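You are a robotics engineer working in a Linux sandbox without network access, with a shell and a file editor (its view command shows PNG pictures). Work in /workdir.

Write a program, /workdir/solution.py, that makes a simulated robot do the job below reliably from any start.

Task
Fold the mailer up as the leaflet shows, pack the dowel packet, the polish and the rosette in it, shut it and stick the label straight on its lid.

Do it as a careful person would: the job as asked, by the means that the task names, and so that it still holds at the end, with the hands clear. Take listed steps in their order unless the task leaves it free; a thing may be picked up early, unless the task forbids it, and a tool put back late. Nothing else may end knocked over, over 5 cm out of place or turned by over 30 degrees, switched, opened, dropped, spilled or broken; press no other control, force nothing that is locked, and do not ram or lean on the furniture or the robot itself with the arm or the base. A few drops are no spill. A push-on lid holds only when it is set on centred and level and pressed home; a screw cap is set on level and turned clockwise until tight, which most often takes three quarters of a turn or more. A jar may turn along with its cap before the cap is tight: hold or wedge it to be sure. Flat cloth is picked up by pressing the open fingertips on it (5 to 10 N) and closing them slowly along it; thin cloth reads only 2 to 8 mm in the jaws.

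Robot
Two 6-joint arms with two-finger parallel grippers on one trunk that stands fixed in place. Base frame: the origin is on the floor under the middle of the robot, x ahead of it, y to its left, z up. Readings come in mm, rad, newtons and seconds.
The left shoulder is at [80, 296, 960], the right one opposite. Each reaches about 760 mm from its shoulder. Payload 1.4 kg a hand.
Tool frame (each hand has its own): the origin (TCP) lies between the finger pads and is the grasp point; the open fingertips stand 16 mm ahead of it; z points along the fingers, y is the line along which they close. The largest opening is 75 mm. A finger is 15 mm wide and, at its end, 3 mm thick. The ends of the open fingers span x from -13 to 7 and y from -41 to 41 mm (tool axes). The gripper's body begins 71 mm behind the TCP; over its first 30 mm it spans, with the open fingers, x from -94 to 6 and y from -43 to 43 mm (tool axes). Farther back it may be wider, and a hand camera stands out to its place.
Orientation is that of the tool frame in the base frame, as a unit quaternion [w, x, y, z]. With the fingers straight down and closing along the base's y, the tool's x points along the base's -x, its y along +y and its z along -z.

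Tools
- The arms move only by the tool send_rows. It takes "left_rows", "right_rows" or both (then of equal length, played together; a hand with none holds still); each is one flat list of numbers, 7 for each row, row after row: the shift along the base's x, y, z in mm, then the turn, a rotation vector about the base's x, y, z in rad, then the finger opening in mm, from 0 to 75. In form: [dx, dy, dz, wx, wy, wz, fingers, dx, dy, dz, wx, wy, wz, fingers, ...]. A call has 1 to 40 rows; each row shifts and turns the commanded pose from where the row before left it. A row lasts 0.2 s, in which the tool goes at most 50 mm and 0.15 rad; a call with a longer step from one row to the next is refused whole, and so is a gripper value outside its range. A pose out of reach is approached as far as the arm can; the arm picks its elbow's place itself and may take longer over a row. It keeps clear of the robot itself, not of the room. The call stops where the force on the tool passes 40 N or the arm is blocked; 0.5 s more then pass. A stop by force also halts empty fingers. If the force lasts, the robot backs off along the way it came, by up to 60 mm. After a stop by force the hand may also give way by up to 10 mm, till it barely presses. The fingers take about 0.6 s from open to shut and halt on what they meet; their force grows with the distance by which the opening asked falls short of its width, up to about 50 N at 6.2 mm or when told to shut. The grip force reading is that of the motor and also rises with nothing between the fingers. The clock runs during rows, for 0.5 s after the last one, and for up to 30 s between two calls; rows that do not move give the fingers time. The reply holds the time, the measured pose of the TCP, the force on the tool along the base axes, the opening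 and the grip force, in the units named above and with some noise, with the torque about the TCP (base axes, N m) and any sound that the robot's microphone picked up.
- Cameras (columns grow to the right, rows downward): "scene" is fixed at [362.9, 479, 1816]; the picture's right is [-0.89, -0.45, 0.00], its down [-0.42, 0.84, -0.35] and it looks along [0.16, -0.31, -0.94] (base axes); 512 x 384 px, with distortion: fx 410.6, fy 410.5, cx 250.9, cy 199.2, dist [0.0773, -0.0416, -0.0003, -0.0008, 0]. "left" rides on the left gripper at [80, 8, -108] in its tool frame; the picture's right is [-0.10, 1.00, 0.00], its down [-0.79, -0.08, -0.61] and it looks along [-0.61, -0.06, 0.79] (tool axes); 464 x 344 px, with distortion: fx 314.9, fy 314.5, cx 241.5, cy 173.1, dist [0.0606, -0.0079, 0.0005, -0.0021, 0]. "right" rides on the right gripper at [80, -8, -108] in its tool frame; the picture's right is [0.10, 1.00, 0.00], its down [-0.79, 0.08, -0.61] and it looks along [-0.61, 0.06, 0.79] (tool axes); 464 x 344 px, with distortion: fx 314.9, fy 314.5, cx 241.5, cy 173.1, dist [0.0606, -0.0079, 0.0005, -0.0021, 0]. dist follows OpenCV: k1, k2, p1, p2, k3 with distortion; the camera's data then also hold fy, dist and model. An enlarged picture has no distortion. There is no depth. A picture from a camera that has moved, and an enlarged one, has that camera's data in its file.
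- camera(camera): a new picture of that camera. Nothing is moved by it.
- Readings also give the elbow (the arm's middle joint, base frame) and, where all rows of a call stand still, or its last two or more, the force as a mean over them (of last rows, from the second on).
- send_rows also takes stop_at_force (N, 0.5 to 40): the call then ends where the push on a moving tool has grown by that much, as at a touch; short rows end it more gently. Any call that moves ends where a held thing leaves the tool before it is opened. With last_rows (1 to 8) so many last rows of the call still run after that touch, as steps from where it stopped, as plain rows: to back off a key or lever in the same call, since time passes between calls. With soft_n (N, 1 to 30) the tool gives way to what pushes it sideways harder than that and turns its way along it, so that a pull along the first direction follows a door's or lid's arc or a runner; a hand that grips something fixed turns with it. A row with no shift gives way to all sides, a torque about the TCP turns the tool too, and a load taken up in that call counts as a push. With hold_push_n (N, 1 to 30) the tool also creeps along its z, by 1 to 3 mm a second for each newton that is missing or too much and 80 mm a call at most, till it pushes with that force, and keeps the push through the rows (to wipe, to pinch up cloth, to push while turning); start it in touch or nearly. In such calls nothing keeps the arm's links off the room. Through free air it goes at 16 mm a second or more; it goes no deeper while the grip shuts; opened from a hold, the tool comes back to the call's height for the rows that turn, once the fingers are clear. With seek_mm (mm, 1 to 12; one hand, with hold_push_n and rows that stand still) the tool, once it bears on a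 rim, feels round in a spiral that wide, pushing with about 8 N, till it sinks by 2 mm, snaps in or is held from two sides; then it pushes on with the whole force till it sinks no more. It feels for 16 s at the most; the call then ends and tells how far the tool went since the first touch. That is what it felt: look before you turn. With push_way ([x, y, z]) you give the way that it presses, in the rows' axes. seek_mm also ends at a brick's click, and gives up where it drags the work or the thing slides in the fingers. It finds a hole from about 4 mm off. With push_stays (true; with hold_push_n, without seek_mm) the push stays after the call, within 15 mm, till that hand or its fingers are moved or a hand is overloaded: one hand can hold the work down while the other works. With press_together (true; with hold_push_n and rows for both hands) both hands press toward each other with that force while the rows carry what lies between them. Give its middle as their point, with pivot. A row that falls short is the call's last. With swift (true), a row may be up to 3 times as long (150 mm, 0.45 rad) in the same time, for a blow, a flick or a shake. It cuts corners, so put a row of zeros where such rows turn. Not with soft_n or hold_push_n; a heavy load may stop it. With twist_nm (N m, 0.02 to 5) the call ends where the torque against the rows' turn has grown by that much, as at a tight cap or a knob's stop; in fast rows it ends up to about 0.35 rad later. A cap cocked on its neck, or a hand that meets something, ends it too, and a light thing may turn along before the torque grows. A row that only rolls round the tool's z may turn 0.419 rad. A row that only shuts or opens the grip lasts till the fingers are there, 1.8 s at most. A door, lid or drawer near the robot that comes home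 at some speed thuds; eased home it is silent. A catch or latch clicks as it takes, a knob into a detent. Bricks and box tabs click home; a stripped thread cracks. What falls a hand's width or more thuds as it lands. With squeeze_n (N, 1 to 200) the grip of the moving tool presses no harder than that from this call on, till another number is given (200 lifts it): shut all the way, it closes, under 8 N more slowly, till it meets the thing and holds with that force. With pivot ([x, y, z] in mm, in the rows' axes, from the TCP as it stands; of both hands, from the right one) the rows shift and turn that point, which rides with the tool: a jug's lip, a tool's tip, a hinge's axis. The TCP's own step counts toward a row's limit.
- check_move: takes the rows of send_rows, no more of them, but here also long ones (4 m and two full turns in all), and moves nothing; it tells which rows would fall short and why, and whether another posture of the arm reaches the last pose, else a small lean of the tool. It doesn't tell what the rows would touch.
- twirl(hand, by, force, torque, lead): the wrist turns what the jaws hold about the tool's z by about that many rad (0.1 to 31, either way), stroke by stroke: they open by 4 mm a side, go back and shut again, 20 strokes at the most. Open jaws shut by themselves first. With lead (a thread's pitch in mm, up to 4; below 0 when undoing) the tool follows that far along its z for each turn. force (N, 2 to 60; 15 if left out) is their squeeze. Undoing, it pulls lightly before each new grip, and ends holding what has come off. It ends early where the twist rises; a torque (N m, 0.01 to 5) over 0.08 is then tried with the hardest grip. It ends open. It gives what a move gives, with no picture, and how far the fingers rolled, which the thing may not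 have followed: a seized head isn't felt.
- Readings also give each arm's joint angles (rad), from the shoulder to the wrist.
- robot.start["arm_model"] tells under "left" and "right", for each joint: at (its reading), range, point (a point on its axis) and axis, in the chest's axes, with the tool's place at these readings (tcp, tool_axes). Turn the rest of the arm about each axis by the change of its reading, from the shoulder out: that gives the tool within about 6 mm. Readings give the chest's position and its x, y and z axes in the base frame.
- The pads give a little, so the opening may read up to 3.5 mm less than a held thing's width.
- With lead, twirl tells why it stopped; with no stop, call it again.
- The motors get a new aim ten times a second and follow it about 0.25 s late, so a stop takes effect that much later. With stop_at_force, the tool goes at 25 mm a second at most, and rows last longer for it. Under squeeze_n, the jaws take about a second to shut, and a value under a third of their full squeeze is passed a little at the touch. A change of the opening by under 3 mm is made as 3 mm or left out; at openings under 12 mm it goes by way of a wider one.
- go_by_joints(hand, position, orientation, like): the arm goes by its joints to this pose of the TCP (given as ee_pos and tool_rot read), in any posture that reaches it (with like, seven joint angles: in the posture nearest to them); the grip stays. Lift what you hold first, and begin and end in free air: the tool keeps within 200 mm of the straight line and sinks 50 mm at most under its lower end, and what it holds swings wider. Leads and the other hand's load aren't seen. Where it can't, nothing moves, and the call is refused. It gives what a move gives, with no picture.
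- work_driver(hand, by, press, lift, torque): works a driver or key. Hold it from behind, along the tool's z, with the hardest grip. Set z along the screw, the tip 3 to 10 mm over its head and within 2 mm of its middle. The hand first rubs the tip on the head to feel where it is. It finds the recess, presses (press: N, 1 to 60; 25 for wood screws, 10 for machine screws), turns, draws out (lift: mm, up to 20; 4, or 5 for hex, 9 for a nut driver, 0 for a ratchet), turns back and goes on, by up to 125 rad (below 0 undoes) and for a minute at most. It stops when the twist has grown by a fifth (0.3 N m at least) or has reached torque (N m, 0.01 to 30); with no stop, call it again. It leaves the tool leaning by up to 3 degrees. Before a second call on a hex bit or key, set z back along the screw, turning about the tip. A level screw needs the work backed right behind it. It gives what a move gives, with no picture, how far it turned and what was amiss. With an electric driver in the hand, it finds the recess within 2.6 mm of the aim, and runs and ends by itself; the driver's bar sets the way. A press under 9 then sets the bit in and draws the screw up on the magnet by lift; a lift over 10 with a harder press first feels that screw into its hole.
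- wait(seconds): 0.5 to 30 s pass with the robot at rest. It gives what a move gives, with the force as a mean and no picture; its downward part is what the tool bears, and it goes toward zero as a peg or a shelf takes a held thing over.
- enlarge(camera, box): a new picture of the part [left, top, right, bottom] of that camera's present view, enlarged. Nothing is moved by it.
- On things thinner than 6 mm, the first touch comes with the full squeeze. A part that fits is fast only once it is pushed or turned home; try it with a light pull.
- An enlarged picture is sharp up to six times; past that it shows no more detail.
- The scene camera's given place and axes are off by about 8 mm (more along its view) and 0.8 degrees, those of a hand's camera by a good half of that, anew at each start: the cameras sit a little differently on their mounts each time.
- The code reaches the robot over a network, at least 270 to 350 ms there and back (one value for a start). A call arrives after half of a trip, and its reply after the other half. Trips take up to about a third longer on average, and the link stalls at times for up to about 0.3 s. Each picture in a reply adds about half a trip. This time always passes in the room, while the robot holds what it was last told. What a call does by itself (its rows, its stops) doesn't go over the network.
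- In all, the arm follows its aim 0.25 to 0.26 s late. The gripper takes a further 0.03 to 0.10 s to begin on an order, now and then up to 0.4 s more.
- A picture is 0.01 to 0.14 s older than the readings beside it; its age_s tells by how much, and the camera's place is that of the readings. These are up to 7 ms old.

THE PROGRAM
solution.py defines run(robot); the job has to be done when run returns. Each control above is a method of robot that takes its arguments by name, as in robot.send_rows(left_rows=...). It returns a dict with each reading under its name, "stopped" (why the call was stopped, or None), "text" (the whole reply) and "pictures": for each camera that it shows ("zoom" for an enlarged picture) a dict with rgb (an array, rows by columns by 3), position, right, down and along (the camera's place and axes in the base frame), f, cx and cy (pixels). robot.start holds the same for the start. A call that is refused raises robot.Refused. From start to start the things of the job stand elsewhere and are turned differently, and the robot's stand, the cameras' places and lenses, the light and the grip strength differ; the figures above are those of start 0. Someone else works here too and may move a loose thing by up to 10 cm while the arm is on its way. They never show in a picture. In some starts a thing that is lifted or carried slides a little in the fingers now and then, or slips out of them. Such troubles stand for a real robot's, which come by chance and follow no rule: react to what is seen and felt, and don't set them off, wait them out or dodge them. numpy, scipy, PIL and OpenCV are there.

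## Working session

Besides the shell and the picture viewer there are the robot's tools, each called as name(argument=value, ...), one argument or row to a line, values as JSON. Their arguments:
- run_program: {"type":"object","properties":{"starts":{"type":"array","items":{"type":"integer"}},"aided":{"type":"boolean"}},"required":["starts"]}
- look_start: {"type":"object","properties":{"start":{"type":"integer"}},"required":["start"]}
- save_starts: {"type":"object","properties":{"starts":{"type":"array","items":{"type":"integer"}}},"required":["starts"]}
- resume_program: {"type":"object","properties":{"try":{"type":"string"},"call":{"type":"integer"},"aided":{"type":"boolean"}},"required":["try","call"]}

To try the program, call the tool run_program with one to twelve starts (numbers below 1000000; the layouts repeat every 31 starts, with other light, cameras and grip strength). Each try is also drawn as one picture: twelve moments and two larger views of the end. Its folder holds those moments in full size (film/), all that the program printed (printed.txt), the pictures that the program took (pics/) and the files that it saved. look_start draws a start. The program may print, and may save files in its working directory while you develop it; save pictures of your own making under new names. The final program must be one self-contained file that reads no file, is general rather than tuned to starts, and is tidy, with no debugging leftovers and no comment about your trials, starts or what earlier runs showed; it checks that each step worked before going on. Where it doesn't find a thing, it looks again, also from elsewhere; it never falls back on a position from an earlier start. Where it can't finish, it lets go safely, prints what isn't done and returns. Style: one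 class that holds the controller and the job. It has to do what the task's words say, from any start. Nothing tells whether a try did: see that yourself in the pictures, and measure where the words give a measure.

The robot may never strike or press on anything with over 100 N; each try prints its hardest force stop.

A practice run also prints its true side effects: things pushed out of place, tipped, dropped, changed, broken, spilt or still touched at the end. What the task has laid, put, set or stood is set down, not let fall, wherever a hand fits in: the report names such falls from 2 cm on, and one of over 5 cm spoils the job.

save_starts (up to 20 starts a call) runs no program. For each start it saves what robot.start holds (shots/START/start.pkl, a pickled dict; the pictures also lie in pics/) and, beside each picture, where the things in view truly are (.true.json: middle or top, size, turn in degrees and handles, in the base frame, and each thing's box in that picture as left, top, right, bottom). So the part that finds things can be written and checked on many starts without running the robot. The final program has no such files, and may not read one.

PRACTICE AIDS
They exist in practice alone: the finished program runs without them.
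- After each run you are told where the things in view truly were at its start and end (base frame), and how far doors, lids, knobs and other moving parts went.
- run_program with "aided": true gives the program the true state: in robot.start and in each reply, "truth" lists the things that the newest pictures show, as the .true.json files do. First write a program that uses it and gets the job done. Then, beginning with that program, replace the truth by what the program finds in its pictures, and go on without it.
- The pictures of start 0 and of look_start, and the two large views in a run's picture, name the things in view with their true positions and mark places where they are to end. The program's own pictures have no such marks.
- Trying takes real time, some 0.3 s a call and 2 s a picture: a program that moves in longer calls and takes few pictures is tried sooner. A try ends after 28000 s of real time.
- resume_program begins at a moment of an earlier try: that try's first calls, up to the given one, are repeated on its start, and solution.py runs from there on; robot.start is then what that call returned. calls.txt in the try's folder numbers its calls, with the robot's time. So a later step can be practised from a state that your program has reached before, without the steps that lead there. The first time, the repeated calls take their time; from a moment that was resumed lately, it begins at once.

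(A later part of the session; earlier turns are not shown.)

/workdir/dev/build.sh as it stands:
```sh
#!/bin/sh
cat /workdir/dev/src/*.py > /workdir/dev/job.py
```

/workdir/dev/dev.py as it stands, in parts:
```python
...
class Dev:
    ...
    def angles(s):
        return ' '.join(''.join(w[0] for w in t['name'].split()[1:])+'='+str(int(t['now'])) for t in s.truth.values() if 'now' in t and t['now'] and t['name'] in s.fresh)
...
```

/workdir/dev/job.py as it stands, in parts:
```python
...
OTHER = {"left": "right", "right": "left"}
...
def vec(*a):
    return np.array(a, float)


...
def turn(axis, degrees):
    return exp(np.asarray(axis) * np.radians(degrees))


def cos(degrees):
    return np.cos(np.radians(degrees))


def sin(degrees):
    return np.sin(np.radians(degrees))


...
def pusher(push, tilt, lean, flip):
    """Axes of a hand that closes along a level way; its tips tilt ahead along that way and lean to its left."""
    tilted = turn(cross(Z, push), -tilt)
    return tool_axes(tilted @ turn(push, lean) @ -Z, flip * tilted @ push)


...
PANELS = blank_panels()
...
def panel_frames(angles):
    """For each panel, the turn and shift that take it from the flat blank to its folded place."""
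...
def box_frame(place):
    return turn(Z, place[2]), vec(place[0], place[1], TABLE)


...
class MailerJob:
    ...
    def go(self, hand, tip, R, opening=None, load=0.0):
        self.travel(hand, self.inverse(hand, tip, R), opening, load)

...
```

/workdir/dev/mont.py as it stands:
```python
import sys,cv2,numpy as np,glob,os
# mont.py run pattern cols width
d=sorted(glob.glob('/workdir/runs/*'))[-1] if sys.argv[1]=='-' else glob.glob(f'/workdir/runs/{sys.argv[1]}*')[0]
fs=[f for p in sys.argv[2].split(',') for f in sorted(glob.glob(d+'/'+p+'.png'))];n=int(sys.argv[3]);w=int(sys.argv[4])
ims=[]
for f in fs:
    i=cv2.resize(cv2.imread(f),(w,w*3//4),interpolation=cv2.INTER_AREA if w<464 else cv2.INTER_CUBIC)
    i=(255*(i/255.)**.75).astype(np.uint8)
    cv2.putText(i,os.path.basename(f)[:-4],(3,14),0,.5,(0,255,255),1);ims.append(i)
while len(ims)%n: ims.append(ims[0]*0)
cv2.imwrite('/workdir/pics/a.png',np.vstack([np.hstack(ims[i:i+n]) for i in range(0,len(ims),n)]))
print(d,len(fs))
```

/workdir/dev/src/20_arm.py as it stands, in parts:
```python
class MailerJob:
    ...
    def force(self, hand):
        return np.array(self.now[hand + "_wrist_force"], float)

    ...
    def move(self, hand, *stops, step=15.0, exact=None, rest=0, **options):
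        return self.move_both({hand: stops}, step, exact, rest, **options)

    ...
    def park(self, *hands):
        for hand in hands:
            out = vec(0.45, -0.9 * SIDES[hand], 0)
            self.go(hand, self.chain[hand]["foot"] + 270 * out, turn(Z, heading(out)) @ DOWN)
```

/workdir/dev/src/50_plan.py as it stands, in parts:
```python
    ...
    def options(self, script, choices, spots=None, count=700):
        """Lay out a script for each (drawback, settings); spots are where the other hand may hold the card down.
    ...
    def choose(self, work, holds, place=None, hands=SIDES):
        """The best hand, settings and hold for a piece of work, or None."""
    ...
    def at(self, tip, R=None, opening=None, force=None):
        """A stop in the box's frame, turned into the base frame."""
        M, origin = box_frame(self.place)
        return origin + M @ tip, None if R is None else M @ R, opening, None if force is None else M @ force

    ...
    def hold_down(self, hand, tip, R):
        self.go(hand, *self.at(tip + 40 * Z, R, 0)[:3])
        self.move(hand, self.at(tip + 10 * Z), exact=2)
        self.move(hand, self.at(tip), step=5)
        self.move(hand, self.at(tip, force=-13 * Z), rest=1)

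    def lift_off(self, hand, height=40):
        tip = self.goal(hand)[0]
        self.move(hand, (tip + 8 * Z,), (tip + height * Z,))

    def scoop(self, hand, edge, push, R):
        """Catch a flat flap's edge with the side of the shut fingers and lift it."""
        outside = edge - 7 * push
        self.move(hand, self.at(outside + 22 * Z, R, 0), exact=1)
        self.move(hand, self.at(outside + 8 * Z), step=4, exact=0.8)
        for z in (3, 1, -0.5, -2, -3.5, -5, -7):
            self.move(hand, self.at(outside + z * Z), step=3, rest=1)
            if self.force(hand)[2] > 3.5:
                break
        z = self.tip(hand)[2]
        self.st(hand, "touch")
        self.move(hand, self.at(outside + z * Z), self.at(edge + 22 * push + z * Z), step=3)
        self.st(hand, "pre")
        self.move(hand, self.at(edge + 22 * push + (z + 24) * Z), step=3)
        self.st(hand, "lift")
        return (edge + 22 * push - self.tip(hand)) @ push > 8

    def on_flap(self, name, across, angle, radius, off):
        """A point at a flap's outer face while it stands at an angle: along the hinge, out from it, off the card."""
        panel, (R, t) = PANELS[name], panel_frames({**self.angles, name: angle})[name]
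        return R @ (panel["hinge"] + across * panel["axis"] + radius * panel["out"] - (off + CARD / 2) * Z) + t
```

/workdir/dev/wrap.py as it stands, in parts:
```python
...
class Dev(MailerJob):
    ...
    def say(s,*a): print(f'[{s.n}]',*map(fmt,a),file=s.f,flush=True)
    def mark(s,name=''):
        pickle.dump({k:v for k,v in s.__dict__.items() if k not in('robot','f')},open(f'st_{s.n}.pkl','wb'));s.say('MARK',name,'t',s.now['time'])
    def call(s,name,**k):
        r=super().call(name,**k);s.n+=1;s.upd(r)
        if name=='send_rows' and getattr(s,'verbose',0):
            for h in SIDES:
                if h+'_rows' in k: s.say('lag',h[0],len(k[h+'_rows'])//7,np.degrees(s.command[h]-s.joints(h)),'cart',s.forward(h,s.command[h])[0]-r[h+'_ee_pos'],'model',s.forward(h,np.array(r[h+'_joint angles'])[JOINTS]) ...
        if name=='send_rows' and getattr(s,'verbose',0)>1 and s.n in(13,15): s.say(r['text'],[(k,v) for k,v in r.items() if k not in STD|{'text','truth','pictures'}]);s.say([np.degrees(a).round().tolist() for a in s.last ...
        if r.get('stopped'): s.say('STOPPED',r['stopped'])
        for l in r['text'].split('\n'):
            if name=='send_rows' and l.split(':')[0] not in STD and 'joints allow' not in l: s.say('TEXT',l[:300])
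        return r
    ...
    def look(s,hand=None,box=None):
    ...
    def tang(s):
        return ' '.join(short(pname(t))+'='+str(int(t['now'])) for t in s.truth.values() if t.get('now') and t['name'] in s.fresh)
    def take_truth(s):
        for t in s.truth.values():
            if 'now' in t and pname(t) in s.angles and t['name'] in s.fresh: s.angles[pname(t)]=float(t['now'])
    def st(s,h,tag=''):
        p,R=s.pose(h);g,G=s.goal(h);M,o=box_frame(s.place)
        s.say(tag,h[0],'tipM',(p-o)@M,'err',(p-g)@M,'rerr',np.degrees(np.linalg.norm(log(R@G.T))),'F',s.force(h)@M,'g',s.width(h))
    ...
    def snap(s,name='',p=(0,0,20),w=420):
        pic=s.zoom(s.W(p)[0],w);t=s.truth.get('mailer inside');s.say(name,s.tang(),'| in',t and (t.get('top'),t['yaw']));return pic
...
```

```bash
cd /workdir; cat runs/024_start20/log.txt | cut -c1-170 | grep -v 'lag'; tail -5 runs/024_start20/calls.txt;  python3 dev/mont.py - 'p*' 8 240
```

```text
[3] true [452.5, 93.5, -107.6]
[4] s  | in ([456.0, 92.0, 743.0], -108.0)
[4] True
[25] left (10, np.float64(36.91746254597079)) 45.5 [462.0, 94.2, -108.3] True
[47] right (9, np.float64(83.25062058081971)) 45.0 [451.5, 90.1, -108.3] True
[49] left [0.3, -0.1, 0.2, -0.7, 0.0, -2.1, -0.1, -0.6, 0.5, 0.0, -1.2, 0.0, -0.2, -0.6, -0.5, -0.4, 1.0, 1.5, 0.2, 0.2, -0.5, -1.0, -0.1, -0.7, 0.3]
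[49] right [-1.6, 0.9, 0.1, 2.1, -0.3, -1.3, 2.1, 0.7, 0.8, -0.7, -2.0, -0.2, 1.2, 0.5, -1.2, 0.2, 0.3, -0.6, -0.4, 0.2, 0.6, -0.9, -0.8, -0.0, -0.7]
[49] MARK cal t 136.3
45 121.2 s camera
46 127.7 s send_rows
47 128.1 s camera
48 135.2 s send_rows
49 136.3 s go_by_joints
/workdir/runs/024_start20 22
```

View /workdir/pics/a.png

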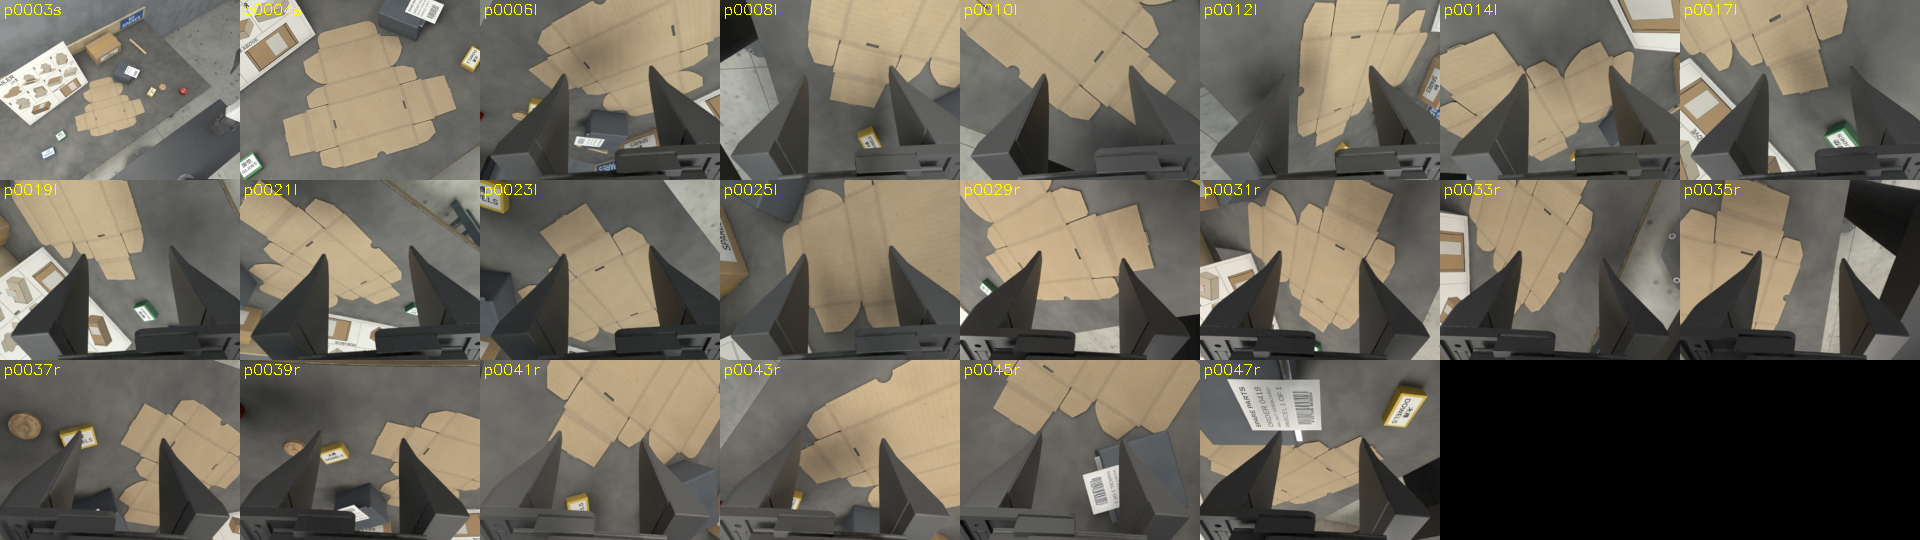

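```bash
cd /workdir/dev; cat > src/60_fold.py <<'E'

    # ---------------------------------------------------------------- folding

    def flap_way(self, name, across, lean, flip, top):
        """Stops that take the shut fingers from before a flat flap's edge round its hinge to an angle."""
        panel = PANELS[name]
        push, reach = -panel["out"], panel["length"]
        edge = (panel["hinge"] + across * panel["axis"] - reach * push) * [1, 1, 0]
        way = [(edge - 7 * push + 40 * Z, pusher(push, 5, lean, flip), 0, {}),
               (edge - 7 * push, pusher(push, 5, lean, flip), 0, {}),
               (edge + 8 * push + Z, pusher(push, 25, lean, flip), 0, {name: 10})]
        for angle in np.linspace(30, top, 6):
            tip = self.on_flap(name, across, angle, 0.7 * reach, 3 * sin(angle))
            way.append((tip, pusher(push, np.interp(angle, (30, 100), (25, 10)), lean, flip), 0, {name: angle}))
        return way

    def turn_up(self, hand, name, way):
        """Scoop a flat flap up, get the fingers under it and push it round."""
        push = -PANELS[name]["out"]
        self.go(hand, *self.at(*way[0][:3])[:3])
        caught = self.scoop(hand, way[1][0] + 7 * push, push, way[1][1])
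        self.snap("scooped")
        floor = self.floor
        self.move(hand, self.at(way[1][0] + 20 * Z), step=6)
        self.move(hand, self.at(way[1][0] - 3 * push + 8 * Z, way[2][1]), exact=1)
        self.snap("back")
        self.move(hand, self.at(way[1][0] + (floor + 1) * Z), self.at(way[2][0] + floor * Z), step=4)
        self.st(hand, "under")
        for tip, R, _, folds in way[3:]:
            normal = panel_frames({**self.angles, **folds})[name][0][:, 2]
            self.move(hand, self.at(tip, R, force=2.5 * normal), step=6)
            self.st(hand, folds)
            self.snap()
E
python3 - <<'E'
p='/workdir/dev/src/50_plan.py';s=open(p).read()
s=s.replace("""        z = self.tip(hand)[2]
""","""        z = self.floor = self.tip(hand)[2]
""")
open(p,'w').write(s)
E
sh build.sh
cat > /workdir/solution.py <<'E'
import sys; sys.path.insert(0,'/workdir/dev')
from wrap import *
def run(robot):
    b=Dev(robot,('024',49));name='front wall'
    t=time.time()
    ch=[(abs(l)/6+abs(a)/20,name,a,l,f,176) for a in(-50,-25,25,50) for l in(-30,-15,0,15,30) for f in(1,-1)]
    w,h=b.options(b.flap_way,ch,[(x,y,abs(x)/15) for x in(-50,-25,0,25,50) for y in(20,35)])
    p=b.choose(w,h);b.say(p,time.time()-t)
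    hand=p['hand'];b.hold_down(OTHER[hand],*p['hold']);b.st(OTHER[hand],'hold')
    way=b.flap_way(*p['settings']);b.turn_up(hand,name,way)
    b.move(hand,b.at(way[-1][0],force=-9*Z),rest=2);b.st(hand);b.snap('pressed')
    b.move(hand,*[b.at(*s[:2]) for s in way[-1:3:-1]],step=8);b.snap('released')
    b.lift_off(hand,60);b.lift_off(OTHER[hand],60);b.take_truth();b.angles[name]=95;b.park('left','right');b.snap('end');b.take_truth();b.mark()
E
```

```text
(no output)
```

resume_program(
  try="024_start20",
  call=49,
  aided=true,
)

```text
start 20: the program ran to its end; ended at 230 s after 47 calls; force stops 0; side effects: none; picture: runs/025_start20/film.png
truly, at the start (base frame, mm): mailer middle [453.0, 93.0, 741.0], turned -108.0 degrees; dowel packet middle [427.0, -198.0, 750.0], turned 113.0 degrees; mailer inside top [456.0, 92.0, 743.0], turned -108.0 degrees; polish middle [323.0, -365.0, 749.0], turned -75.0 degrees; rosette middle [418.0, -281.0, 749.0], turned 3.0 degrees; label middle [587.0, -159.0, 815.0], turned -59.0 degrees; mailer right front ear middle [346.0, 10.0, 741.0], turned to -0.0 degrees (shut 90.0, open 0.0); mailer front wall middle [378.0, 117.0, 741.0], turned to 0.0 degrees (shut 90.0, open 0.0); mailer right outer wall middle [416.0, -21.0, 741.0], turned to -0.0 degrees (shut 90.0, open 0.0); mailer right wall top middle [407.0, -49.0, 741.0], turned to -0.0 degrees (shut 90.0, open 0.0); mailer right inner wall middle [398.0, -77.0, 741.0], turned to 0.0 degrees (shut 90.0, open 0.0); mailer left front ear middle [413.0, 224.0, 741.0], turned to -0.0 degrees (shut 90.0, open 0.0); mailer right back ear middle [492.0, -37.0, 741.0], turned to 0.0 degrees (shut 90.0, open 0.0); mailer back wall middle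 [527.0, 70.0, 741.0], turned to -0.0 degrees (shut 90.0, open 0.0); mailer left outer wall middle [489.0, 208.0, 741.0], turned to -0.0 degrees (shut 90.0, open 0.0); label feeder middle [624.0, -137.0, 777.0], turned -59.0 degrees
truly, at the end (base frame, mm): mailer middle [452.0, 94.0, 742.0], turned -108.0 degrees; dowel packet middle [427.0, -198.0, 750.0], turned 113.0 degrees; mailer inside top [456.0, 92.0, 743.0], turned -108.0 degrees; polish middle [323.0, -365.0, 749.0], turned -75.0 degrees; rosette middle [418.0, -281.0, 749.0], turned 3.0 degrees; label middle [587.0, -159.0, 815.0], turned -59.0 degrees; hinge packet middle [455.0, 485.0, 749.0], turned -98.0 degrees; glide packet middle [500.0, 390.0, 750.0], turned -86.0 degrees
truly, parts that move: mailer right front ear turns from 90 (shut) to 0 (open) degrees: -0 at the start, -0 to -0 on the way, 0 at the end; mailer front wall turns from 90 (shut) to 0 (open) degrees: 0 at the start, 0 to 0.9 on the way, 0.9 at the end; mailer right outer wall turns from 90 (shut) to 0 (open) degrees: -0 at the start, -0 to -0 on the way, 0 at the end; mailer right wall top turns from 90 (shut) to 0 (open) degrees: -0 at the start, -0 to -0 on the way, -0 at the end; mailer right inner wall turns from 90 (shut) to 0 (open) degrees: 0 at the start, 0 to 0 on the way, -0 at the end; mailer left front ear turns from 90 (shut) to 0 (open) degrees: -0 at the start, -0 to -0 on the way, -0 at the end; mailer right back ear turns from 90 (shut) to 0 (open) degrees: 0 at the start, 0 to 0 on the way, 0 at the end; mailer back wall turns from 90 (shut) to 0 (open) degrees: -0 at the start, -0 to -0 on the way, 0 at the end
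```

```bash
cd /workdir; cat runs/025_start20/log.txt | cut -c1-270;  python3 dev/mont.py - 'p*' 4 400
```

```text
[49] {'hand': 'left', 'settings': ('front wall', 25, 0, -1, 176), 'hold': (array([50., 35.,  3.]), array([[ 0.78505288, -0.41929013, -0.45594711],
       [-0.58333935, -0.74801838, -0.31651809],
       [-0.20834391,  0.51445533, -0.83182241]])), 'score': np.float64(13.169093431403084)} 0.6
[51] TEXT left_mean force: [0.63, 0.35, 0.3]
[51] TEXT right_mean force: [0.4, 0.22, 0.43]
[53] TEXT left_mean force: [0.46, 0.61, -0.07]
[53] TEXT right_mean force: [1.78, -0.75, 12.6]
[53] hold r tipM [51.8, 34.4, 1.4] err [1.8, -0.6, -1.6] rerr 1.6 F [0.8, 1.4, 12.6] g 0.0
[55] TEXT left_mean force: [0.1, -0.29, 0.72]
[55] TEXT right_mean force: [1.23, -1.2, 13.58]
[56] TEXT left_mean force: [-0.13, 0.33, -0.83]
[56] TEXT right_mean force: [1.42, -1.17, 13.78]
[57] TEXT left_mean force: [-0.23, -0.18, -1.16]
[57] TEXT right_mean force: [1.26, -1.66, 13.64]
[58] TEXT left_mean force: [-0.29, -0.23, 0.51]
[58] TEXT right_mean force: [1.43, -1.16, 13.63]
[59] TEXT left_mean force: [0.35, 0.56, 0.88]
[59] TEXT right_mean force: [1.2, -1.29, 13.49]
[60] TEXT left_mean force: [0.35, 0.45, 0.5]
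[60] TEXT right_mean force: [1.48, -1.51, 13.86]
[65] touch l tipM [-24.8, -107.5, -0.9] err [0.3, 3.2, 2.6] rerr 0.4 F [0.6, -0.1, 5.7] g 0.0
[66] pre l tipM [-24.3, -105.1, 0.5] err [0.7, -23.3, 1.4] rerr 4.6 F [0.5, -5.6, 4.4] g 0.0
[67] lift l tipM [-24.0, -81.7, 23.1] err [1.0, 0.1, 0.0] rerr 0.5 F [0.3, -0.0, -0.6] g 0.0
[68] scooped fw=0 | in ([456.0, 92.0, 743.0], -108.0)
[70] TEXT left_mean force: [0.81, 0.37, -0.71]
[70] TEXT right_mean force: [1.24, -1.45, 13.94]
[71] TEXT left_mean force: [0.24, -0.49, 1.04]
[71] TEXT right_mean force: [1.32, -1.68, 14.12]
[72] TEXT left_mean force: [-1.3, 0.06, 0.72]
[72] TEXT right_mean force: [1.08, -1.88, 13.8]
[73] TEXT left_mean force: [0.93, -0.21, -1.23]
[73] TEXT right_mean force: [1.42, -1.32, 13.94]
[74] back fw=0 | in ([456.0, 92.0, 743.0], -108.0)
[75] under l tipM [-24.6, -112.4, -0.3] err [0.4, -16.6, -0.5] rerr 2.6 F [-2.3, -10.2, 17.2] g 0.0
[76] {'front wall': np.float64(30.0)} l tipM [-22.5, -72.4, 27.5] err [2.5, 12.3, 10.4] rerr 2.9 F [0.4, -0.1, -0.8] g 0.0
[77]  fw=0 | in ([456.0, 92.0, 743.0], -108.0)
[78] {'front wall': np.float64(59.2)} l tipM [-22.3, -56.0, 43.3] err [2.7, 17.8, 12.5] rerr 4.2 F [-0.6, -1.3, 0.1] g 0.0
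[79]  fw=0 | in ([456.0, 92.0, 743.0], -108.0)
[80] {'front wall': np.float64(88.4)} l tipM [-22.2, -43.7, 46.8] err [2.8, 13.4, 8.9] rerr 3.3 F [-1.1, -1.1, 0.3] g 0.0
[81]  fw=0 | in ([456.0, 92.0, 743.0], -108.0)
[82] {'front wall': np.float64(117.6)} l tipM [-22.0, -31.9, 39.6] err [3.0, 6.5, 3.8] rerr 1.9 F [1.4, -2.1, 1.3] g 0.0
[83]  fw=0 | in ([456.0, 92.0, 743.0], -108.0)
[84] {'front wall': np.float64(146.8)} l tipM [-22.5, -23.2, 23.4] err [2.5, -0.5, -0.8] rerr 0.4 F [0.3, -2.5, 0.1] g 0.0
[85]  fw=0 | in ([456.0, 92.0, 743.0], -108.0)
[86] {'front wall': np.float64(176.0)} l tipM [-22.6, -23.3, 2.8] err [2.4, -8.1, -3.0] rerr 1.2 F [0.1, -2.9, 3.1] g 0.0
[87]  fw=0 | in ([456.0, 92.0, 743.0], -108.0)
[88] TEXT left_mean force: [-0.94, 0.52, 9.39]
[88] TEXT right_mean force: [1.86, -1.36, 13.62]
[88]  l tipM [-23.8, -24.4, 1.7] err [1.2, -9.2, -4.1] rerr 1.4 F [-0.4, -1.4, 9.7] g 0.0
[89] pressed fw=0 | in ([456.0, 92.0, 743.0], -108.0)
[91] released fw=0 | in ([456.0, 92.0, 743.0], -108.0)
[96] end  | in ([456.0, 92.0, 743.0], -108.0)
[96] MARK  t 229.2
/workdir/runs/025_start20 11
```

```bash
cd /workdir/dev; sed -i "s/and 'joints allow' not in l/and 'joints allow' not in l and 'mean force' not in l/" wrap.py
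cat > /workdir/solution.py <<'E'
import sys; sys.path.insert(0,'/workdir/dev')
from wrap import *
def run(robot):
    b=Dev(robot,('024',49));name='front wall';h='left'
    R=np.array([[ 0.78505288, -0.41929013, -0.45594711],[-0.58333935, -0.74801838, -0.31651809],[-0.20834391,  0.51445533, -0.83182241]])
    b.hold_down('right',vec(50,35,3),R);b.move('right',b.at(vec(50,35,3),force=-25*Z),rest=1);b.mark('hold')
    edge=vec(-25,-103.8,0)
    b.go(h,*b.at(edge-7*Y+40*Z,pusher(Y,5,0,-1),0)[:3])
    for tilt,pre,op,step in [(0,25,0,8),(13,25,0,8),(13,40,0,8),(5,40,0,8),(20,25,0,8),(8,25,50,8),(15,25,50,8),(8,40,50,8),(25,25,50,8),(13,25,-30,8),(25,25,-30,8)]:
        R=pusher(Y,tilt,0,-1);fw=turn(X,tilt)@Y
        off=fw*op/2+(0 if op>0 else -3)*Y   # centre relative to the working face
        def P(y,z,**k): return b.at(edge+off+vec(0,y,z),**k)
        b.move(h,P(-5,22,R=R,opening=abs(op)),exact=1);b.move(h,P(-5,8),step=4,exact=.8)
        for z in (3,1,-.5,-2,-3.5,-5,-7):
            b.move(h,P(-5,z),step=3,rest=1)
            if b.force(h)[2]>3.: break
        z=(b.tip(h)-off)[2];b.say('---',tilt,pre,op,'z',z,b.force(h)[2])
        b.move(h,P(-5,z),P(pre,z),step=4);b.say('pre',b.tip(h)-off-edge,b.force(h)@box_frame(b.place)[0])
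        b.move(h,P(pre,z+16),step=step);b.say('lift',b.tip(h)-off-edge,b.force(h)@box_frame(b.place)[0])
        b.look(h);b.say(b.tang(),b.truth['mailer inside'])
        b.move(h,P(-8,z+16),P(-8,35),step=8)
        if b.truth['mailer front wall']['now']>2:
            b.move(h,b.at(edge+vec(0,12,35),pusher(Y,0,0,-1),0),b.at(edge+vec(0,12,3)),b.at(edge+vec(0,12,3),force=-6*Z),b.at(edge+vec(0,12,30)),step=8)
E
```

```text
(no output)
```

resume_program(
  try="024_start20",
  call=49,
  aided=true,
)

```text
start 20: the program ran to its end; ended at 422 s after 159 calls; force stops 0; side effects: none; picture: runs/026_start20/film.png
truly, at the start (base frame, mm): mailer middle [453.0, 93.0, 741.0], turned -108.0 degrees; dowel packet middle [427.0, -198.0, 750.0], turned 113.0 degrees; mailer inside top [456.0, 92.0, 743.0], turned -108.0 degrees; polish middle [323.0, -365.0, 749.0], turned -75.0 degrees; rosette middle [418.0, -281.0, 749.0], turned 3.0 degrees; label middle [587.0, -159.0, 815.0], turned -59.0 degrees; mailer right front ear middle [346.0, 10.0, 741.0], turned to -0.0 degrees (shut 90.0, open 0.0); mailer front wall middle [378.0, 117.0, 741.0], turned to 0.0 degrees (shut 90.0, open 0.0); mailer right outer wall middle [416.0, -21.0, 741.0], turned to -0.0 degrees (shut 90.0, open 0.0); mailer right wall top middle [407.0, -49.0, 741.0], turned to -0.0 degrees (shut 90.0, open 0.0); mailer right inner wall middle [398.0, -77.0, 741.0], turned to 0.0 degrees (shut 90.0, open 0.0); mailer left front ear middle [413.0, 224.0, 741.0], turned to -0.0 degrees (shut 90.0, open 0.0); mailer right back ear middle [492.0, -37.0, 741.0], turned to 0.0 degrees (shut 90.0, open 0.0); mailer back wall middle [527.0, 70.0, 741.0], turned to -0.0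 degrees (shut 90.0, open 0.0); mailer left outer wall middle [489.0, 208.0, 741.0], turned to -0.0 degrees (shut 90.0, open 0.0); label feeder middle [624.0, -137.0, 777.0], turned -59.0 degrees
truly, at the end (base frame, mm): mailer middle [452.0, 95.0, 741.0], turned -109.0 degrees; dowel packet middle [427.0, -198.0, 750.0], turned 113.0 degrees; mailer inside top [455.0, 94.0, 743.0], turned -109.0 degrees; mailer right back ear middle [487.0, -36.0, 742.0], turned to 0.0 degrees (shut 90.0, open 0.0); mailer right outer wall middle [412.0, -18.0, 742.0], turned to 0.0 degrees (shut 90.0, open 0.0); mailer back wall middle [526.0, 69.0, 742.0], turned to 0.0 degrees (shut 90.0, open 0.0); mailer front wall middle [378.0, 121.0, 742.0], turned to 1.2 degrees (shut 90.0, open 0.0); mailer right wall top middle [402.0, -46.0, 742.0], turned to -0.0 degrees (shut 90.0, open 0.0); mailer right lid wing middle [565.0, -51.0, 742.0], turned to 0.0 degrees (shut 90.0, open 0.0); mailer right inner wall middle [393.0, -74.0, 742.0], turned to -0.0 degrees (shut 90.0, open 0.0); mailer right front ear middle [342.0, 14.0, 742.0], turned to -0.0 degrees (shut 90.0, open 0.0); mailer left front ear middle [416.0, 226.0, 742.0], turned to -0.0 degrees (shut 90.0, open 0.0); mailer lid middle [598.0, 44.0, 742.0], turned to -0.0 degrees (shut 90.0, open 0.0); mailer left back ear middle [561.0, 176.0, 742.0], turned to 0.0 degrees (shut 90.0, open 0.0); mailer left outer wall middle [491.0, 209.0, 742.0], turned to 0.0 degrees (shut 90.0, open 0.0); mailer tuck flap middle [666.0, 20.0, 741.0], turned to 0.0 degrees (shut 90.0, open 0.0)
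truly, parts that move: mailer right front ear turns from 90 (shut) to 0 (open) degrees: -0 at the start, -0 to -0 on the way, -0 at the end; mailer front wall turns from 90 (shut) to 0 (open) degrees: 0 at the start, 0 to 6.4 on the way, 1.2 at the end; mailer right outer wall turns from 90 (shut) to 0 (open) degrees: -0 at the start, -0 to -0 on the way, 0 at the end; mailer right wall top turns from 90 (shut) to 0 (open) degrees: -0 at the start, -0 to -0 on the way, -0 at the end; mailer right inner wall turns from 90 (shut) to 0 (open) degrees: 0 at the start, 0 to 0 on the way, -0 at the end; mailer left front ear turns from 90 (shut) to 0 (open) degrees: -0 at the start, -0 to -0 on the way, -0 at the end; mailer right back ear turns from 90 (shut) to 0 (open) degrees: 0 at the start, 0 to 0 on the way, 0 at the end; mailer back wall turns from 90 (shut) to 0 (open) degrees: -0 at the start, -0 to -0 on the way, 0 at the end
```

```bash
cd /workdir; cat runs/026_start20/log.txt | cut -c1-170 | sed "s/{'name': 'mailer inside',//; s/'size.*'yaw'//";  python3 dev/mont.py - 'p*' 4 400
```

```text
[55] MARK hold t 152.0
[68] --- 0 25 0 z -1.1 4.0
[69] pre [1.3, 0.3, -0.8] [0.6, -4.0, 2.6]
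[70] lift [0.2, 11.5, 12.0] [0.3, 0.1, -1.6]
[71] fw=0  'top': [456.0, 92.0, 743.0], : -108.0}
[82] --- 13 25 0 z -0.7 4.3
[83] pre [0.8, 2.1, -0.8] [-0.8, -5.8, 9.0]
[84] lift [0.8, 3.9, 4.5] [-0.4, -0.7, -1.5]
[85] fw=1  'top': [456.0, 93.0, 743.0], : -108.0}
[93] --- 13 40 0 z -0.7 3.9
[94] pre [1.2, -4.9, -1.3] [-1.4, -8.6, 13.5]
[95] lift [-0.4, 3.0, 0.7] [0.1, -4.3, -1.7]
[96] fw=2  'top': [457.0, 93.0, 743.0], : -108.0}
[107] --- 5 40 0 z -1.0 4.0
[108] pre [0.3, -2.9, -1.0] [-2.4, -7.2, 5.9]
[109] lift [0.7, 2.2, 4.0] [0.2, -3.0, -2.7]
[110] fw=6  'top': [457.0, 93.0, 743.0], : -109.0}
[123] --- 20 25 0 z -0.3 4.2
[124] pre [0.8, 3.6, -0.6] [-2.8, -8.8, 12.2]
[125] lift [-0.1, 12.4, 10.1] [0.3, -0.4, -1.2]
[126] fw=1  'top': [456.0, 93.0, 743.0], : -109.0}
[137] --- 8 25 50 z -0.4 6.0
[138] pre [-0.1, 1.2, -2.7] [-0.2, -4.4, 3.5]
[139] lift [0.1, 10.1, 10.1] [0.5, 0.4, -1.9]
[140] fw=0  'top': [456.0, 93.0, 743.0], : -109.0}
[152] --- 15 25 50 z -0.1 4.5
[153] pre [0.9, -4.2, -3.4] [-1.4, -7.0, 8.7]
[154] lift [0.8, 1.7, 2.4] [-0.2, -2.5, -0.9]
[155] fw=0  'top': [456.0, 93.0, 743.0], : -109.0}
[169] --- 8 40 50 z -0.4 6.1
[170] pre [0.3, 1.2, -1.4] [-1.2, -8.3, 7.8]
[171] lift [0.7, 1.4, -0.5] [1.3, -4.8, -2.5]
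[172] fw=4  'top': [456.0, 93.0, 743.0], : -109.0}
[181] --- 25 25 50 z 0.5 3.4
[182] pre [0.2, 2.9, -1.6] [-1.6, -7.8, 11.1]
[183] lift [-0.2, 3.2, 2.4] [-1.0, -2.2, -2.0]
[184] fw=1  'top': [456.0, 94.0, 743.0], : -109.0}
[194] --- 13 25 -30 z 6.3 6.8
[195] pre [0.4, 25.0, 7.8] [-0.7, -1.6, 0.1]
[196] lift [-1.3, 26.5, 24.1] [0.8, -0.5, -1.2]
[197] fw=1  'top': [456.0, 94.0, 743.0], : -109.0}
[204] --- 25 25 -30 z 9.2 35.1
[205] pre [-0.2, -15.9, 10.5] [-3.4, -10.0, 19.7]
[206] lift [0.3, 16.0, 41.7] [0.4, 0.8, -0.2]
[207] fw=1  'top': [455.0, 94.0, 743.0], : -109.0}
/workdir/runs/026_start20 11
```

```bash
cat > /workdir/solution.py <<'E'
import sys; sys.path.insert(0,'/workdir/dev')
from wrap import *
def run(robot):
    b=Dev(robot,('026',55));name='front wall';h='left';M=box_frame(b.place)[0]
    edge=vec(-25,-103.8,0)
    b.go(h,*b.at(edge-7*Y+40*Z,pusher(Y,5,0,-1),0)[:3])
    for tilt,F,op,step in [(8,8,0,4),(0,8,0,4),(15,8,0,4),(8,5,0,4),(8,12,0,4),(5,8,50,4),(15,8,50,4),(8,8,0,10)]:
        R=pusher(Y,tilt,0,-1);fw=turn(X,tilt)@Y
        off=fw*op/2+(0 if op>0 else -3)*Y   # centre relative to the working face
        def P(y,z,**k): return b.at(edge+off+vec(0,y,z),**k)
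        b.move(h,P(-5,22,R=R,opening=abs(op)),exact=1);b.move(h,P(-5,8),step=4,exact=.8)
        for z in (3,1,-.5,-2,-3.5,-5,-7):
            b.move(h,P(-5,z),step=3,rest=1)
            if b.force(h)[2]>3.: break
        z=(b.tip(h)-off)[2];b.say('---',tilt,F,op,'z',z,b.force(h)[2])
        b.move(h,P(-5,z),P(0,z),step=3);b.say('at',b.tip(h)-off-edge,b.force(h)@M)
        b.move(h,P(0,z,force=F/2*Y-Z),P(0,z,force=F*Y-Z),rest=1);b.say('pre',b.tip(h)-off-edge,b.force(h)@M)
        for a in (12,28):
            b.move(h,P(52*(1-cos(a)),z+52*sin(a),force=F*vec(0,cos(a),-sin(a))+1.5*vec(0,sin(a),cos(a))),step=step,rest=1);b.say('lift',a,b.tip(h)-off-edge,b.force(h)@M)
            b.look(h);b.say(b.tang(),b.truth['mailer inside']['top'],b.truth['mailer inside']['yaw'])
        b.move(h,P(3,z+24),P(-8,z+20),P(-8,35),step=8);b.look(h);b.say('rest',b.tang())
        if b.truth['mailer front wall']['now']>1:
            b.move(h,b.at(edge+vec(0,12,35),pusher(Y,0,0,-1),0),b.at(edge+vec(0,12,3)),b.at(edge+vec(0,12,3),force=-6*Z),b.at(edge+vec(0,12,30)),step=8);b.look(h);b.say('flat',b.tang())
E
```

```text
(no output)
```

resume_program(
  try="026_start20",
  call=55,
  aided=true,
)

```text
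start 20: the program ran to its end; ended at 398 s after 158 calls; force stops 0; side effects: sp mailer is still touched; picture: runs/027_start20/film.png
truly, at the start (base frame, mm): mailer middle [453.0, 93.0, 741.0], turned -108.0 degrees; dowel packet middle [427.0, -198.0, 750.0], turned 113.0 degrees; mailer inside top [456.0, 92.0, 743.0], turned -108.0 degrees; polish middle [323.0, -365.0, 749.0], turned -75.0 degrees; rosette middle [418.0, -281.0, 749.0], turned 3.0 degrees; label middle [587.0, -159.0, 815.0], turned -59.0 degrees; mailer right front ear middle [346.0, 10.0, 741.0], turned to -0.0 degrees (shut 90.0, open 0.0); mailer front wall middle [378.0, 117.0, 741.0], turned to 0.0 degrees (shut 90.0, open 0.0); mailer right outer wall middle [416.0, -21.0, 741.0], turned to -0.0 degrees (shut 90.0, open 0.0); mailer right wall top middle [407.0, -49.0, 741.0], turned to -0.0 degrees (shut 90.0, open 0.0); mailer right inner wall middle [398.0, -77.0, 741.0], turned to 0.0 degrees (shut 90.0, open 0.0); mailer left front ear middle [413.0, 224.0, 741.0], turned to -0.0 degrees (shut 90.0, open 0.0); mailer right back ear middle [492.0, -37.0, 741.0], turned to 0.0 degrees (shut 90.0, open 0.0); mailer back wall middle [527.0, 70.0, 741.0], turned to -0.0 degrees (shut 90.0, open 0.0); mailer left outer wall middle [489.0, 208.0, 741.0], turned to -0.0 degrees (shut 90.0, open 0.0); label feeder middle [624.0, -137.0, 777.0], turned -59.0 degrees
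truly, at the end (base frame, mm): mailer middle [450.0, 95.0, 741.0], turned -108.0 degrees; dowel packet middle [427.0, -198.0, 750.0], turned 113.0 degrees; mailer inside top [454.0, 94.0, 743.0], turned -108.0 degrees; mailer right back ear middle [488.0, -36.0, 742.0], turned to 0.0 degrees (shut 90.0, open 0.0); mailer front wall middle [377.0, 119.0, 742.0], turned to -0.0 degrees (shut 90.0, open 0.0); mailer right outer wall middle [413.0, -19.0, 741.0], turned to 0.0 degrees (shut 90.0, open 0.0); mailer back wall middle [525.0, 71.0, 742.0], turned to 0.0 degrees (shut 90.0, open 0.0); mailer right wall top middle [403.0, -47.0, 742.0], turned to -0.0 degrees (shut 90.0, open 0.0); mailer left front ear middle [413.0, 226.0, 742.0], turned to 0.0 degrees (shut 90.0, open 0.0); mailer right lid wing middle [566.0, -50.0, 742.0], turned to 0.0 degrees (shut 90.0, open 0.0); mailer right inner wall middle [394.0, -75.0, 742.0], turned to -0.0 degrees (shut 90.0, open 0.0); mailer right front ear middle [342.0, 13.0, 742.0], turned to 0.0 degrees (shut 90.0, open 0.0); mailer lid middle [597.0, 47.0, 742.0], turned to -0.0 degrees (shut 90.0, open 0.0); mailer left outer wall middle [488.0, 209.0, 742.0], turned to 0.0 degrees (shut 90.0, open 0.0); mailer left wall top middle [497.0, 237.0, 742.0], turned to -0.0 degrees (shut 90.0, open 0.0); mailer left back ear middle [558.0, 178.0, 742.0], turned to 0.0 degrees (shut 90.0, open 0.0)
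truly, parts that move: mailer right front ear turns from 90 (shut) to 0 (open) degrees: -0 at the start, -0 to -0 on the way, 0 at the end; mailer front wall turns from 90 (shut) to 0 (open) degrees: 0 at the start, 0 to 3.3 on the way, -0 at the end; mailer right outer wall turns from 90 (shut) to 0 (open) degrees: -0 at the start, -0 to -0 on the way, 0 at the end; mailer right wall top turns from 90 (shut) to 0 (open) degrees: -0 at the start, -0 to -0 on the way, -0 at the end; mailer right inner wall turns from 90 (shut) to 0 (open) degrees: 0 at the start, 0 to 0 on the way, -0 at the end; mailer left front ear turns from 90 (shut) to 0 (open) degrees: -0 at the start, -0 to -0 on the way, 0 at the end; mailer right back ear turns from 90 (shut) to 0 (open) degrees: 0 at the start, 0 to 0 on the way, 0 at the end; mailer back wall turns from 90 (shut) to 0 (open) degrees: -0 at the start, -0 to -0 on the way, 0 at the end
```

```bash
cd /workdir; cat runs/027_start20/log.txt | cut -c1-170
```

```text
[69] --- 8 8 0 z -0.7 4.1
[70] at [0.3, -2.1, -0.3] [-0.1, -1.3, 0.8]
[71] pre [1.6, 34.7, 16.9] [0.4, -0.5, -0.5]
[72] lift 12 [1.5, 38.2, 29.8] [0.4, -0.5, -1.9]
[73]  [456.0, 92.0, 743.0] -108.0
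[74] lift 28 [0.7, 33.4, 36.5] [0.7, -0.5, -0.6]
[75]  [456.0, 92.0, 743.0] -108.0
[77] rest 
[90] --- 0 8 0 z -0.9 6.2
[91] at [0.3, -4.0, -1.0] [-1.0, -2.4, 1.4]
[92] pre [-0.8, 2.4, 4.4] [1.2, -3.2, -2.9]
[93] lift 12 [-2.2, 36.4, 29.0] [0.1, 0.4, 0.5]
[94] fw=0 [456.0, 93.0, 743.0] -108.0
[95] lift 28 [-2.8, 35.4, 33.4] [-0.2, -0.4, -0.9]
[96] fw=0 [456.0, 93.0, 743.0] -108.0
[98] rest fw=0
[104] --- 15 8 0 z -0.8 3.2
[105] at [-0.6, -6.3, -0.9] [-1.8, -3.0, 4.4]
[106] pre [-2.9, 34.2, 20.3] [-0.2, 0.6, -1.3]
[107] lift 12 [-4.9, 40.1, 34.4] [-0.2, -0.5, -0.2]
[108] fw=0 [456.0, 93.0, 743.0] -108.0
[109] lift 28 [-5.2, 34.5, 37.8] [-0.3, 0.0, -1.0]
[110] fw=0 [456.0, 93.0, 743.0] -108.0
[112] rest fw=0
[121] --- 8 5 0 z -0.8 3.1
[122] at [-0.2, -7.2, -0.9] [-0.6, -2.3, 4.4]
[123] pre [0.3, 18.9, 8.7] [0.6, 0.7, -0.3]
[124] lift 12 [0.5, 26.4, 21.8] [-0.0, -0.5, -0.9]
[125] fw=0 [455.0, 93.0, 743.0] -108.0
[126] lift 28 [0.4, 26.1, 31.4] [0.4, -0.1, -0.3]
[127] fw=0 [455.0, 93.0, 743.0] -108.0
[129] rest fw=0
[141] --- 8 12 0 z -0.8 3.7
[142] at [-0.1, -0.8, -0.4] [0.3, -1.8, 0.5]
[143] pre [-0.3, 57.0, 33.1] [0.2, -0.5, -0.1]
[144] lift 12 [-3.9, 55.6, 42.7] [-0.1, 0.2, -1.9]
[145]  [455.0, 93.0, 743.0] -108.0
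[146] lift 28 [-4.6, 48.3, 44.4] [-1.0, 0.2, -1.6]
[147]  [455.0, 93.0, 743.0] -108.0
[149] rest 
[161] --- 5 8 50 z -0.5 4.3
[162] at [0.2, -4.6, -1.1] [-0.1, -2.5, 1.1]
[163] pre [0.5, 0.3, 3.8] [-0.7, -3.6, -1.6]
[164] lift 12 [0.5, 37.6, 30.6] [0.7, 0.2, -1.4]
[165] fw=1 [455.0, 93.0, 743.0] -108.0
[166] lift 28 [-0.1, 33.7, 34.2] [0.2, -0.6, -1.2]
[167] fw=1 [455.0, 93.0, 743.0] -108.0
[169] rest fw=1
[171] flat 
[183] --- 15 8 50 z -0.1 4.1
[184] at [0.8, -1.1, 0.2] [0.3, -1.4, 0.4]
[185] pre [1.3, 1.1, 3.1] [0.4, -3.5, -2.2]
[186] lift 12 [1.1, 34.4, 32.3] [-0.1, -0.6, -0.8]
[187] fw=1 [455.0, 94.0, 743.0] -108.0
[188] lift 28 [-0.2, 31.0, 37.2] [0.7, 0.3, -1.0]
[189] fw=1 [454.0, 94.0, 743.0] -108.0
[191] rest fw=1
[193] flat 
[205] --- 8 8 0 z -0.7 3.3
[206] at [-0.6, -0.6, -0.3] [0.2, -1.9, 0.7]
[207] pre [-2.1, 37.5, 18.3] [0.4, 0.3, 0.1]
[208] lift 12 [-2.1, 37.0, 28.0] [0.2, -0.5, -1.8]
[209]  [454.0, 94.0, 743.0] -108.0
[210] lift 28 [-2.7, 36.9, 36.6] [-0.6, -0.1, -0.9]
[211]  [454.0, 94.0, 743.0] -108.0
[213] rest 
```

```bash
cat > /workdir/solution.py <<'E'
import sys; sys.path.insert(0,'/workdir/dev')
from wrap import *
def run(robot):
    b=Dev(robot,('026',55));name='front wall';h='left';M=box_frame(b.place)[0]
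    edge=vec(-25,-103.8,0)
    b.go(h,*b.at(edge-7*Y+40*Z,pusher(Y,5,0,-1),0)[:3])
    for tilt,F,op,step in [(8,10,0,4),(8,15,0,4),(0,15,0,4),(5,15,50,4),(15,15,50,4)]:
        R=pusher(Y,tilt,0,-1);fw=turn(X,tilt)@Y
        off=fw*op/2+(0 if op>0 else -3)*Y   # centre relative to the working face
        def P(y,z,**k): return b.at(edge+off+vec(0,y,z),**k)
        b.move(h,P(-5,22,R=R,opening=abs(op)),exact=1);b.move(h,P(-5,8),step=4,exact=.8)
        for z in (3,1,-.5,-2,-3.5,-5,-7):
            b.move(h,P(-5,z),step=3,rest=1)
            if b.force(h)[2]>3.: break
        z=(b.tip(h)-off)[2];b.say('---',tilt,F,op,'z',z,b.force(h)[2])
        b.move(h,P(-5,z),P(0,z),step=3);b.say('at',b.tip(h)-off-edge,b.force(h)@M)
        b.move(h,*[P(0,z,force=F*u*Y-5*Z) for u in(.1,.3,.5,.7,.9,1)],rest=2);b.say('pre',b.tip(h)-off-edge,b.force(h)@M)
        for up in (-2,0,1.5,3,4.5):
            b.move(h,P(0,z,force=F*Y+up*Z),rest=2);t=b.tip(h)-off-edge;b.say('lift',up,t,b.force(h)@M)
            if t[1]>15: break
            if t[2]>1.5: b.look(h);b.say(b.tang(),b.truth['mailer inside']['top'],b.truth['mailer inside']['yaw'])
        b.move(h,P(3,z+14),P(-8,z+14),P(-8,35),step=8);b.look(h);b.say('rest',b.tang())
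        if b.truth['mailer front wall']['now']>1:
            b.move(h,b.at(edge+vec(0,12,35),pusher(Y,0,0,-1),0),b.at(edge+vec(0,12,3)),b.at(edge+vec(0,12,3),force=-6*Z),b.at(edge+vec(0,12,30)),step=8);b.look(h);b.say('flat',b.tang())
E
```

```text
(no output)
```

resume_program(
  try="026_start20",
  call=55,
  aided=true,
)

```text
start 20: the program ran to its end; ended at 296 s after 87 calls; force stops 0; side effects: sp mailer is still touched; picture: runs/028_start20/film.png
truly, at the start (base frame, mm): mailer middle [453.0, 93.0, 741.0], turned -108.0 degrees; dowel packet middle [427.0, -198.0, 750.0], turned 113.0 degrees; mailer inside top [456.0, 92.0, 743.0], turned -108.0 degrees; polish middle [323.0, -365.0, 749.0], turned -75.0 degrees; rosette middle [418.0, -281.0, 749.0], turned 3.0 degrees; label middle [587.0, -159.0, 815.0], turned -59.0 degrees; mailer right front ear middle [346.0, 10.0, 741.0], turned to -0.0 degrees (shut 90.0, open 0.0); mailer front wall middle [378.0, 117.0, 741.0], turned to 0.0 degrees (shut 90.0, open 0.0); mailer right outer wall middle [416.0, -21.0, 741.0], turned to -0.0 degrees (shut 90.0, open 0.0); mailer right wall top middle [407.0, -49.0, 741.0], turned to -0.0 degrees (shut 90.0, open 0.0); mailer right inner wall middle [398.0, -77.0, 741.0], turned to 0.0 degrees (shut 90.0, open 0.0); mailer left front ear middle [413.0, 224.0, 741.0], turned to -0.0 degrees (shut 90.0, open 0.0); mailer right back ear middle [492.0, -37.0, 741.0], turned to 0.0 degrees (shut 90.0, open 0.0); mailer back wall middle [527.0, 70.0, 741.0], turned to -0.0 degrees (shut 90.0, open 0.0); mailer left outer wall middle [489.0, 208.0, 741.0], turned to -0.0 degrees (shut 90.0, open 0.0); label feeder middle [624.0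, -137.0, 777.0], turned -59.0 degrees
truly, at the end (base frame, mm): mailer middle [455.0, 95.0, 741.0], turned -110.0 degrees; dowel packet middle [427.0, -198.0, 750.0], turned 113.0 degrees; mailer inside top [459.0, 94.0, 743.0], turned -110.0 degrees; mailer front wall middle [382.0, 121.0, 742.0], turned to -0.0 degrees (shut 90.0, open 0.0); mailer right back ear middle [489.0, -37.0, 742.0], turned to 0.0 degrees (shut 90.0, open 0.0); mailer right outer wall middle [414.0, -18.0, 742.0], turned to 0.0 degrees (shut 90.0, open 0.0); mailer back wall middle [528.0, 68.0, 742.0], turned to 0.0 degrees (shut 90.0, open 0.0); mailer right wall top middle [404.0, -46.0, 742.0], turned to -0.0 degrees (shut 90.0, open 0.0); mailer left front ear middle [421.0, 227.0, 742.0], turned to 0.0 degrees (shut 90.0, open 0.0); mailer right lid wing middle [566.0, -53.0, 742.0], turned to 0.0 degrees (shut 90.0, open 0.0); mailer right inner wall middle [394.0, -73.0, 742.0], turned to -0.0 degrees (shut 90.0, open 0.0); mailer right front ear middle [345.0, 16.0, 742.0], turned to 0.0 degrees (shut 90.0, open 0.0); mailer lid middle [600.0, 42.0, 742.0], turned to -0.0 degrees (shut 90.0, open 0.0); mailer left outer wall middle [496.0, 208.0, 742.0], turned to 0.0 degrees (shut 90.0, open 0.0); mailer left wall top middle [506.0, 236.0, 742.0], turned to -0.0 degrees (shut 90.0, open 0.0); mailer left back ear middle [565.0, 174.0, 742.0], turned to 0.0 degrees (shut 90.0, open 0.0)
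truly, parts that move: mailer right front ear turns from 90 (shut) to 0 (open) degrees: -0 at the start, -0 to -0 on the way, 0 at the end; mailer front wall turns from 90 (shut) to 0 (open) degrees: 0 at the start, 0 to 12.4 on the way, -0 at the end; mailer right outer wall turns from 90 (shut) to 0 (open) degrees: -0 at the start, -0 to -0 on the way, 0 at the end; mailer right wall top turns from 90 (shut) to 0 (open) degrees: -0 at the start, -0 to -0 on the way, -0 at the end; mailer right inner wall turns from 90 (shut) to 0 (open) degrees: 0 at the start, 0 to 0 on the way, -0 at the end; mailer left front ear turns from 90 (shut) to 0 (open) degrees: -0 at the start, -0 to -0 on the way, 0 at the end; mailer right back ear turns from 90 (shut) to 0 (open) degrees: 0 at the start, 0 to 0 on the way, 0 at the end; mailer back wall turns from 90 (shut) to 0 (open) degrees: -0 at the start, -0 to -0 on the way, 0 at the end
```

```bash
cd /workdir; cat runs/028_start20/log.txt | cut -c1-170
```

```text
[69] --- 8 10 0 z -0.7 4.1
[70] at [0.1, -2.1, -0.3] [-0.1, -1.3, 0.8]
[71] pre [0.5, 3.5, 2.9] [-0.5, -4.5, -1.3]
[72] lift -2 [1.0, 45.6, 24.1] [-0.0, -0.2, -0.5]
[74] rest fw=0
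[84] --- 8 15 0 z -0.7 5.3
[85] at [0.7, -4.0, -0.8] [1.6, -2.2, 2.0]
[86] pre [-1.0, 63.7, 32.8] [-0.0, 0.7, 0.0]
[87] lift -2 [-4.1, 66.8, 35.6] [-0.3, -0.7, -0.9]
[89] rest fw=1
[98] --- 0 15 0 z -1.0 5.3
[99] at [0.3, -4.1, -1.1] [0.7, -1.9, 2.5]
[100] pre [-2.8, 5.9, 4.7] [0.8, -6.8, -1.6]
[101] lift -2 [-5.9, 7.2, 6.1] [0.5, -6.0, -3.1]
[102] fw=6 [459.0, 93.0, 743.0] -110.0
[103] lift 0 [-5.4, 7.7, 8.0] [1.3, -7.6, -3.4]
[104] fw=7 [459.0, 93.0, 743.0] -110.0
[105] lift 1.5 [-5.4, 8.0, 9.2] [0.3, -6.5, -3.3]
[106] fw=9 [459.0, 93.0, 743.0] -110.0
[107] lift 3 [-5.4, 8.4, 10.7] [0.4, -6.7, -3.9]
[108] fw=11 [459.0, 93.0, 743.0] -110.0
[109] lift 4.5 [-5.2, 8.7, 12.2] [0.7, -7.1, -4.2]
[110] fw=12 [459.0, 93.0, 743.0] -110.0
[112] rest 
[120] --- 5 15 50 z -0.8 5.0
[121] at [1.3, 2.2, -0.1] [0.0, -1.7, 0.3]
[122] pre [1.9, 6.5, 5.5] [1.4, -6.7, -1.9]
[123] lift -2 [2.0, 7.0, 7.1] [0.3, -7.6, -2.4]
[124] fw=6 [459.0, 93.0, 743.0] -110.0
[125] lift 0 [-0.7, 74.9, 47.0] [0.2, -0.5, 0.1]
[127] rest 
[137] --- 15 15 50 z -0.1 6.4
[138] at [0.2, 1.5, 2.5] [-0.4, -1.7, 0.6]
[139] pre [-6.6, 54.6, 30.7] [0.8, 0.7, -1.2]
[140] lift -2 [-6.9, 61.6, 38.0] [-0.1, -0.7, -0.7]
[142] rest 
```

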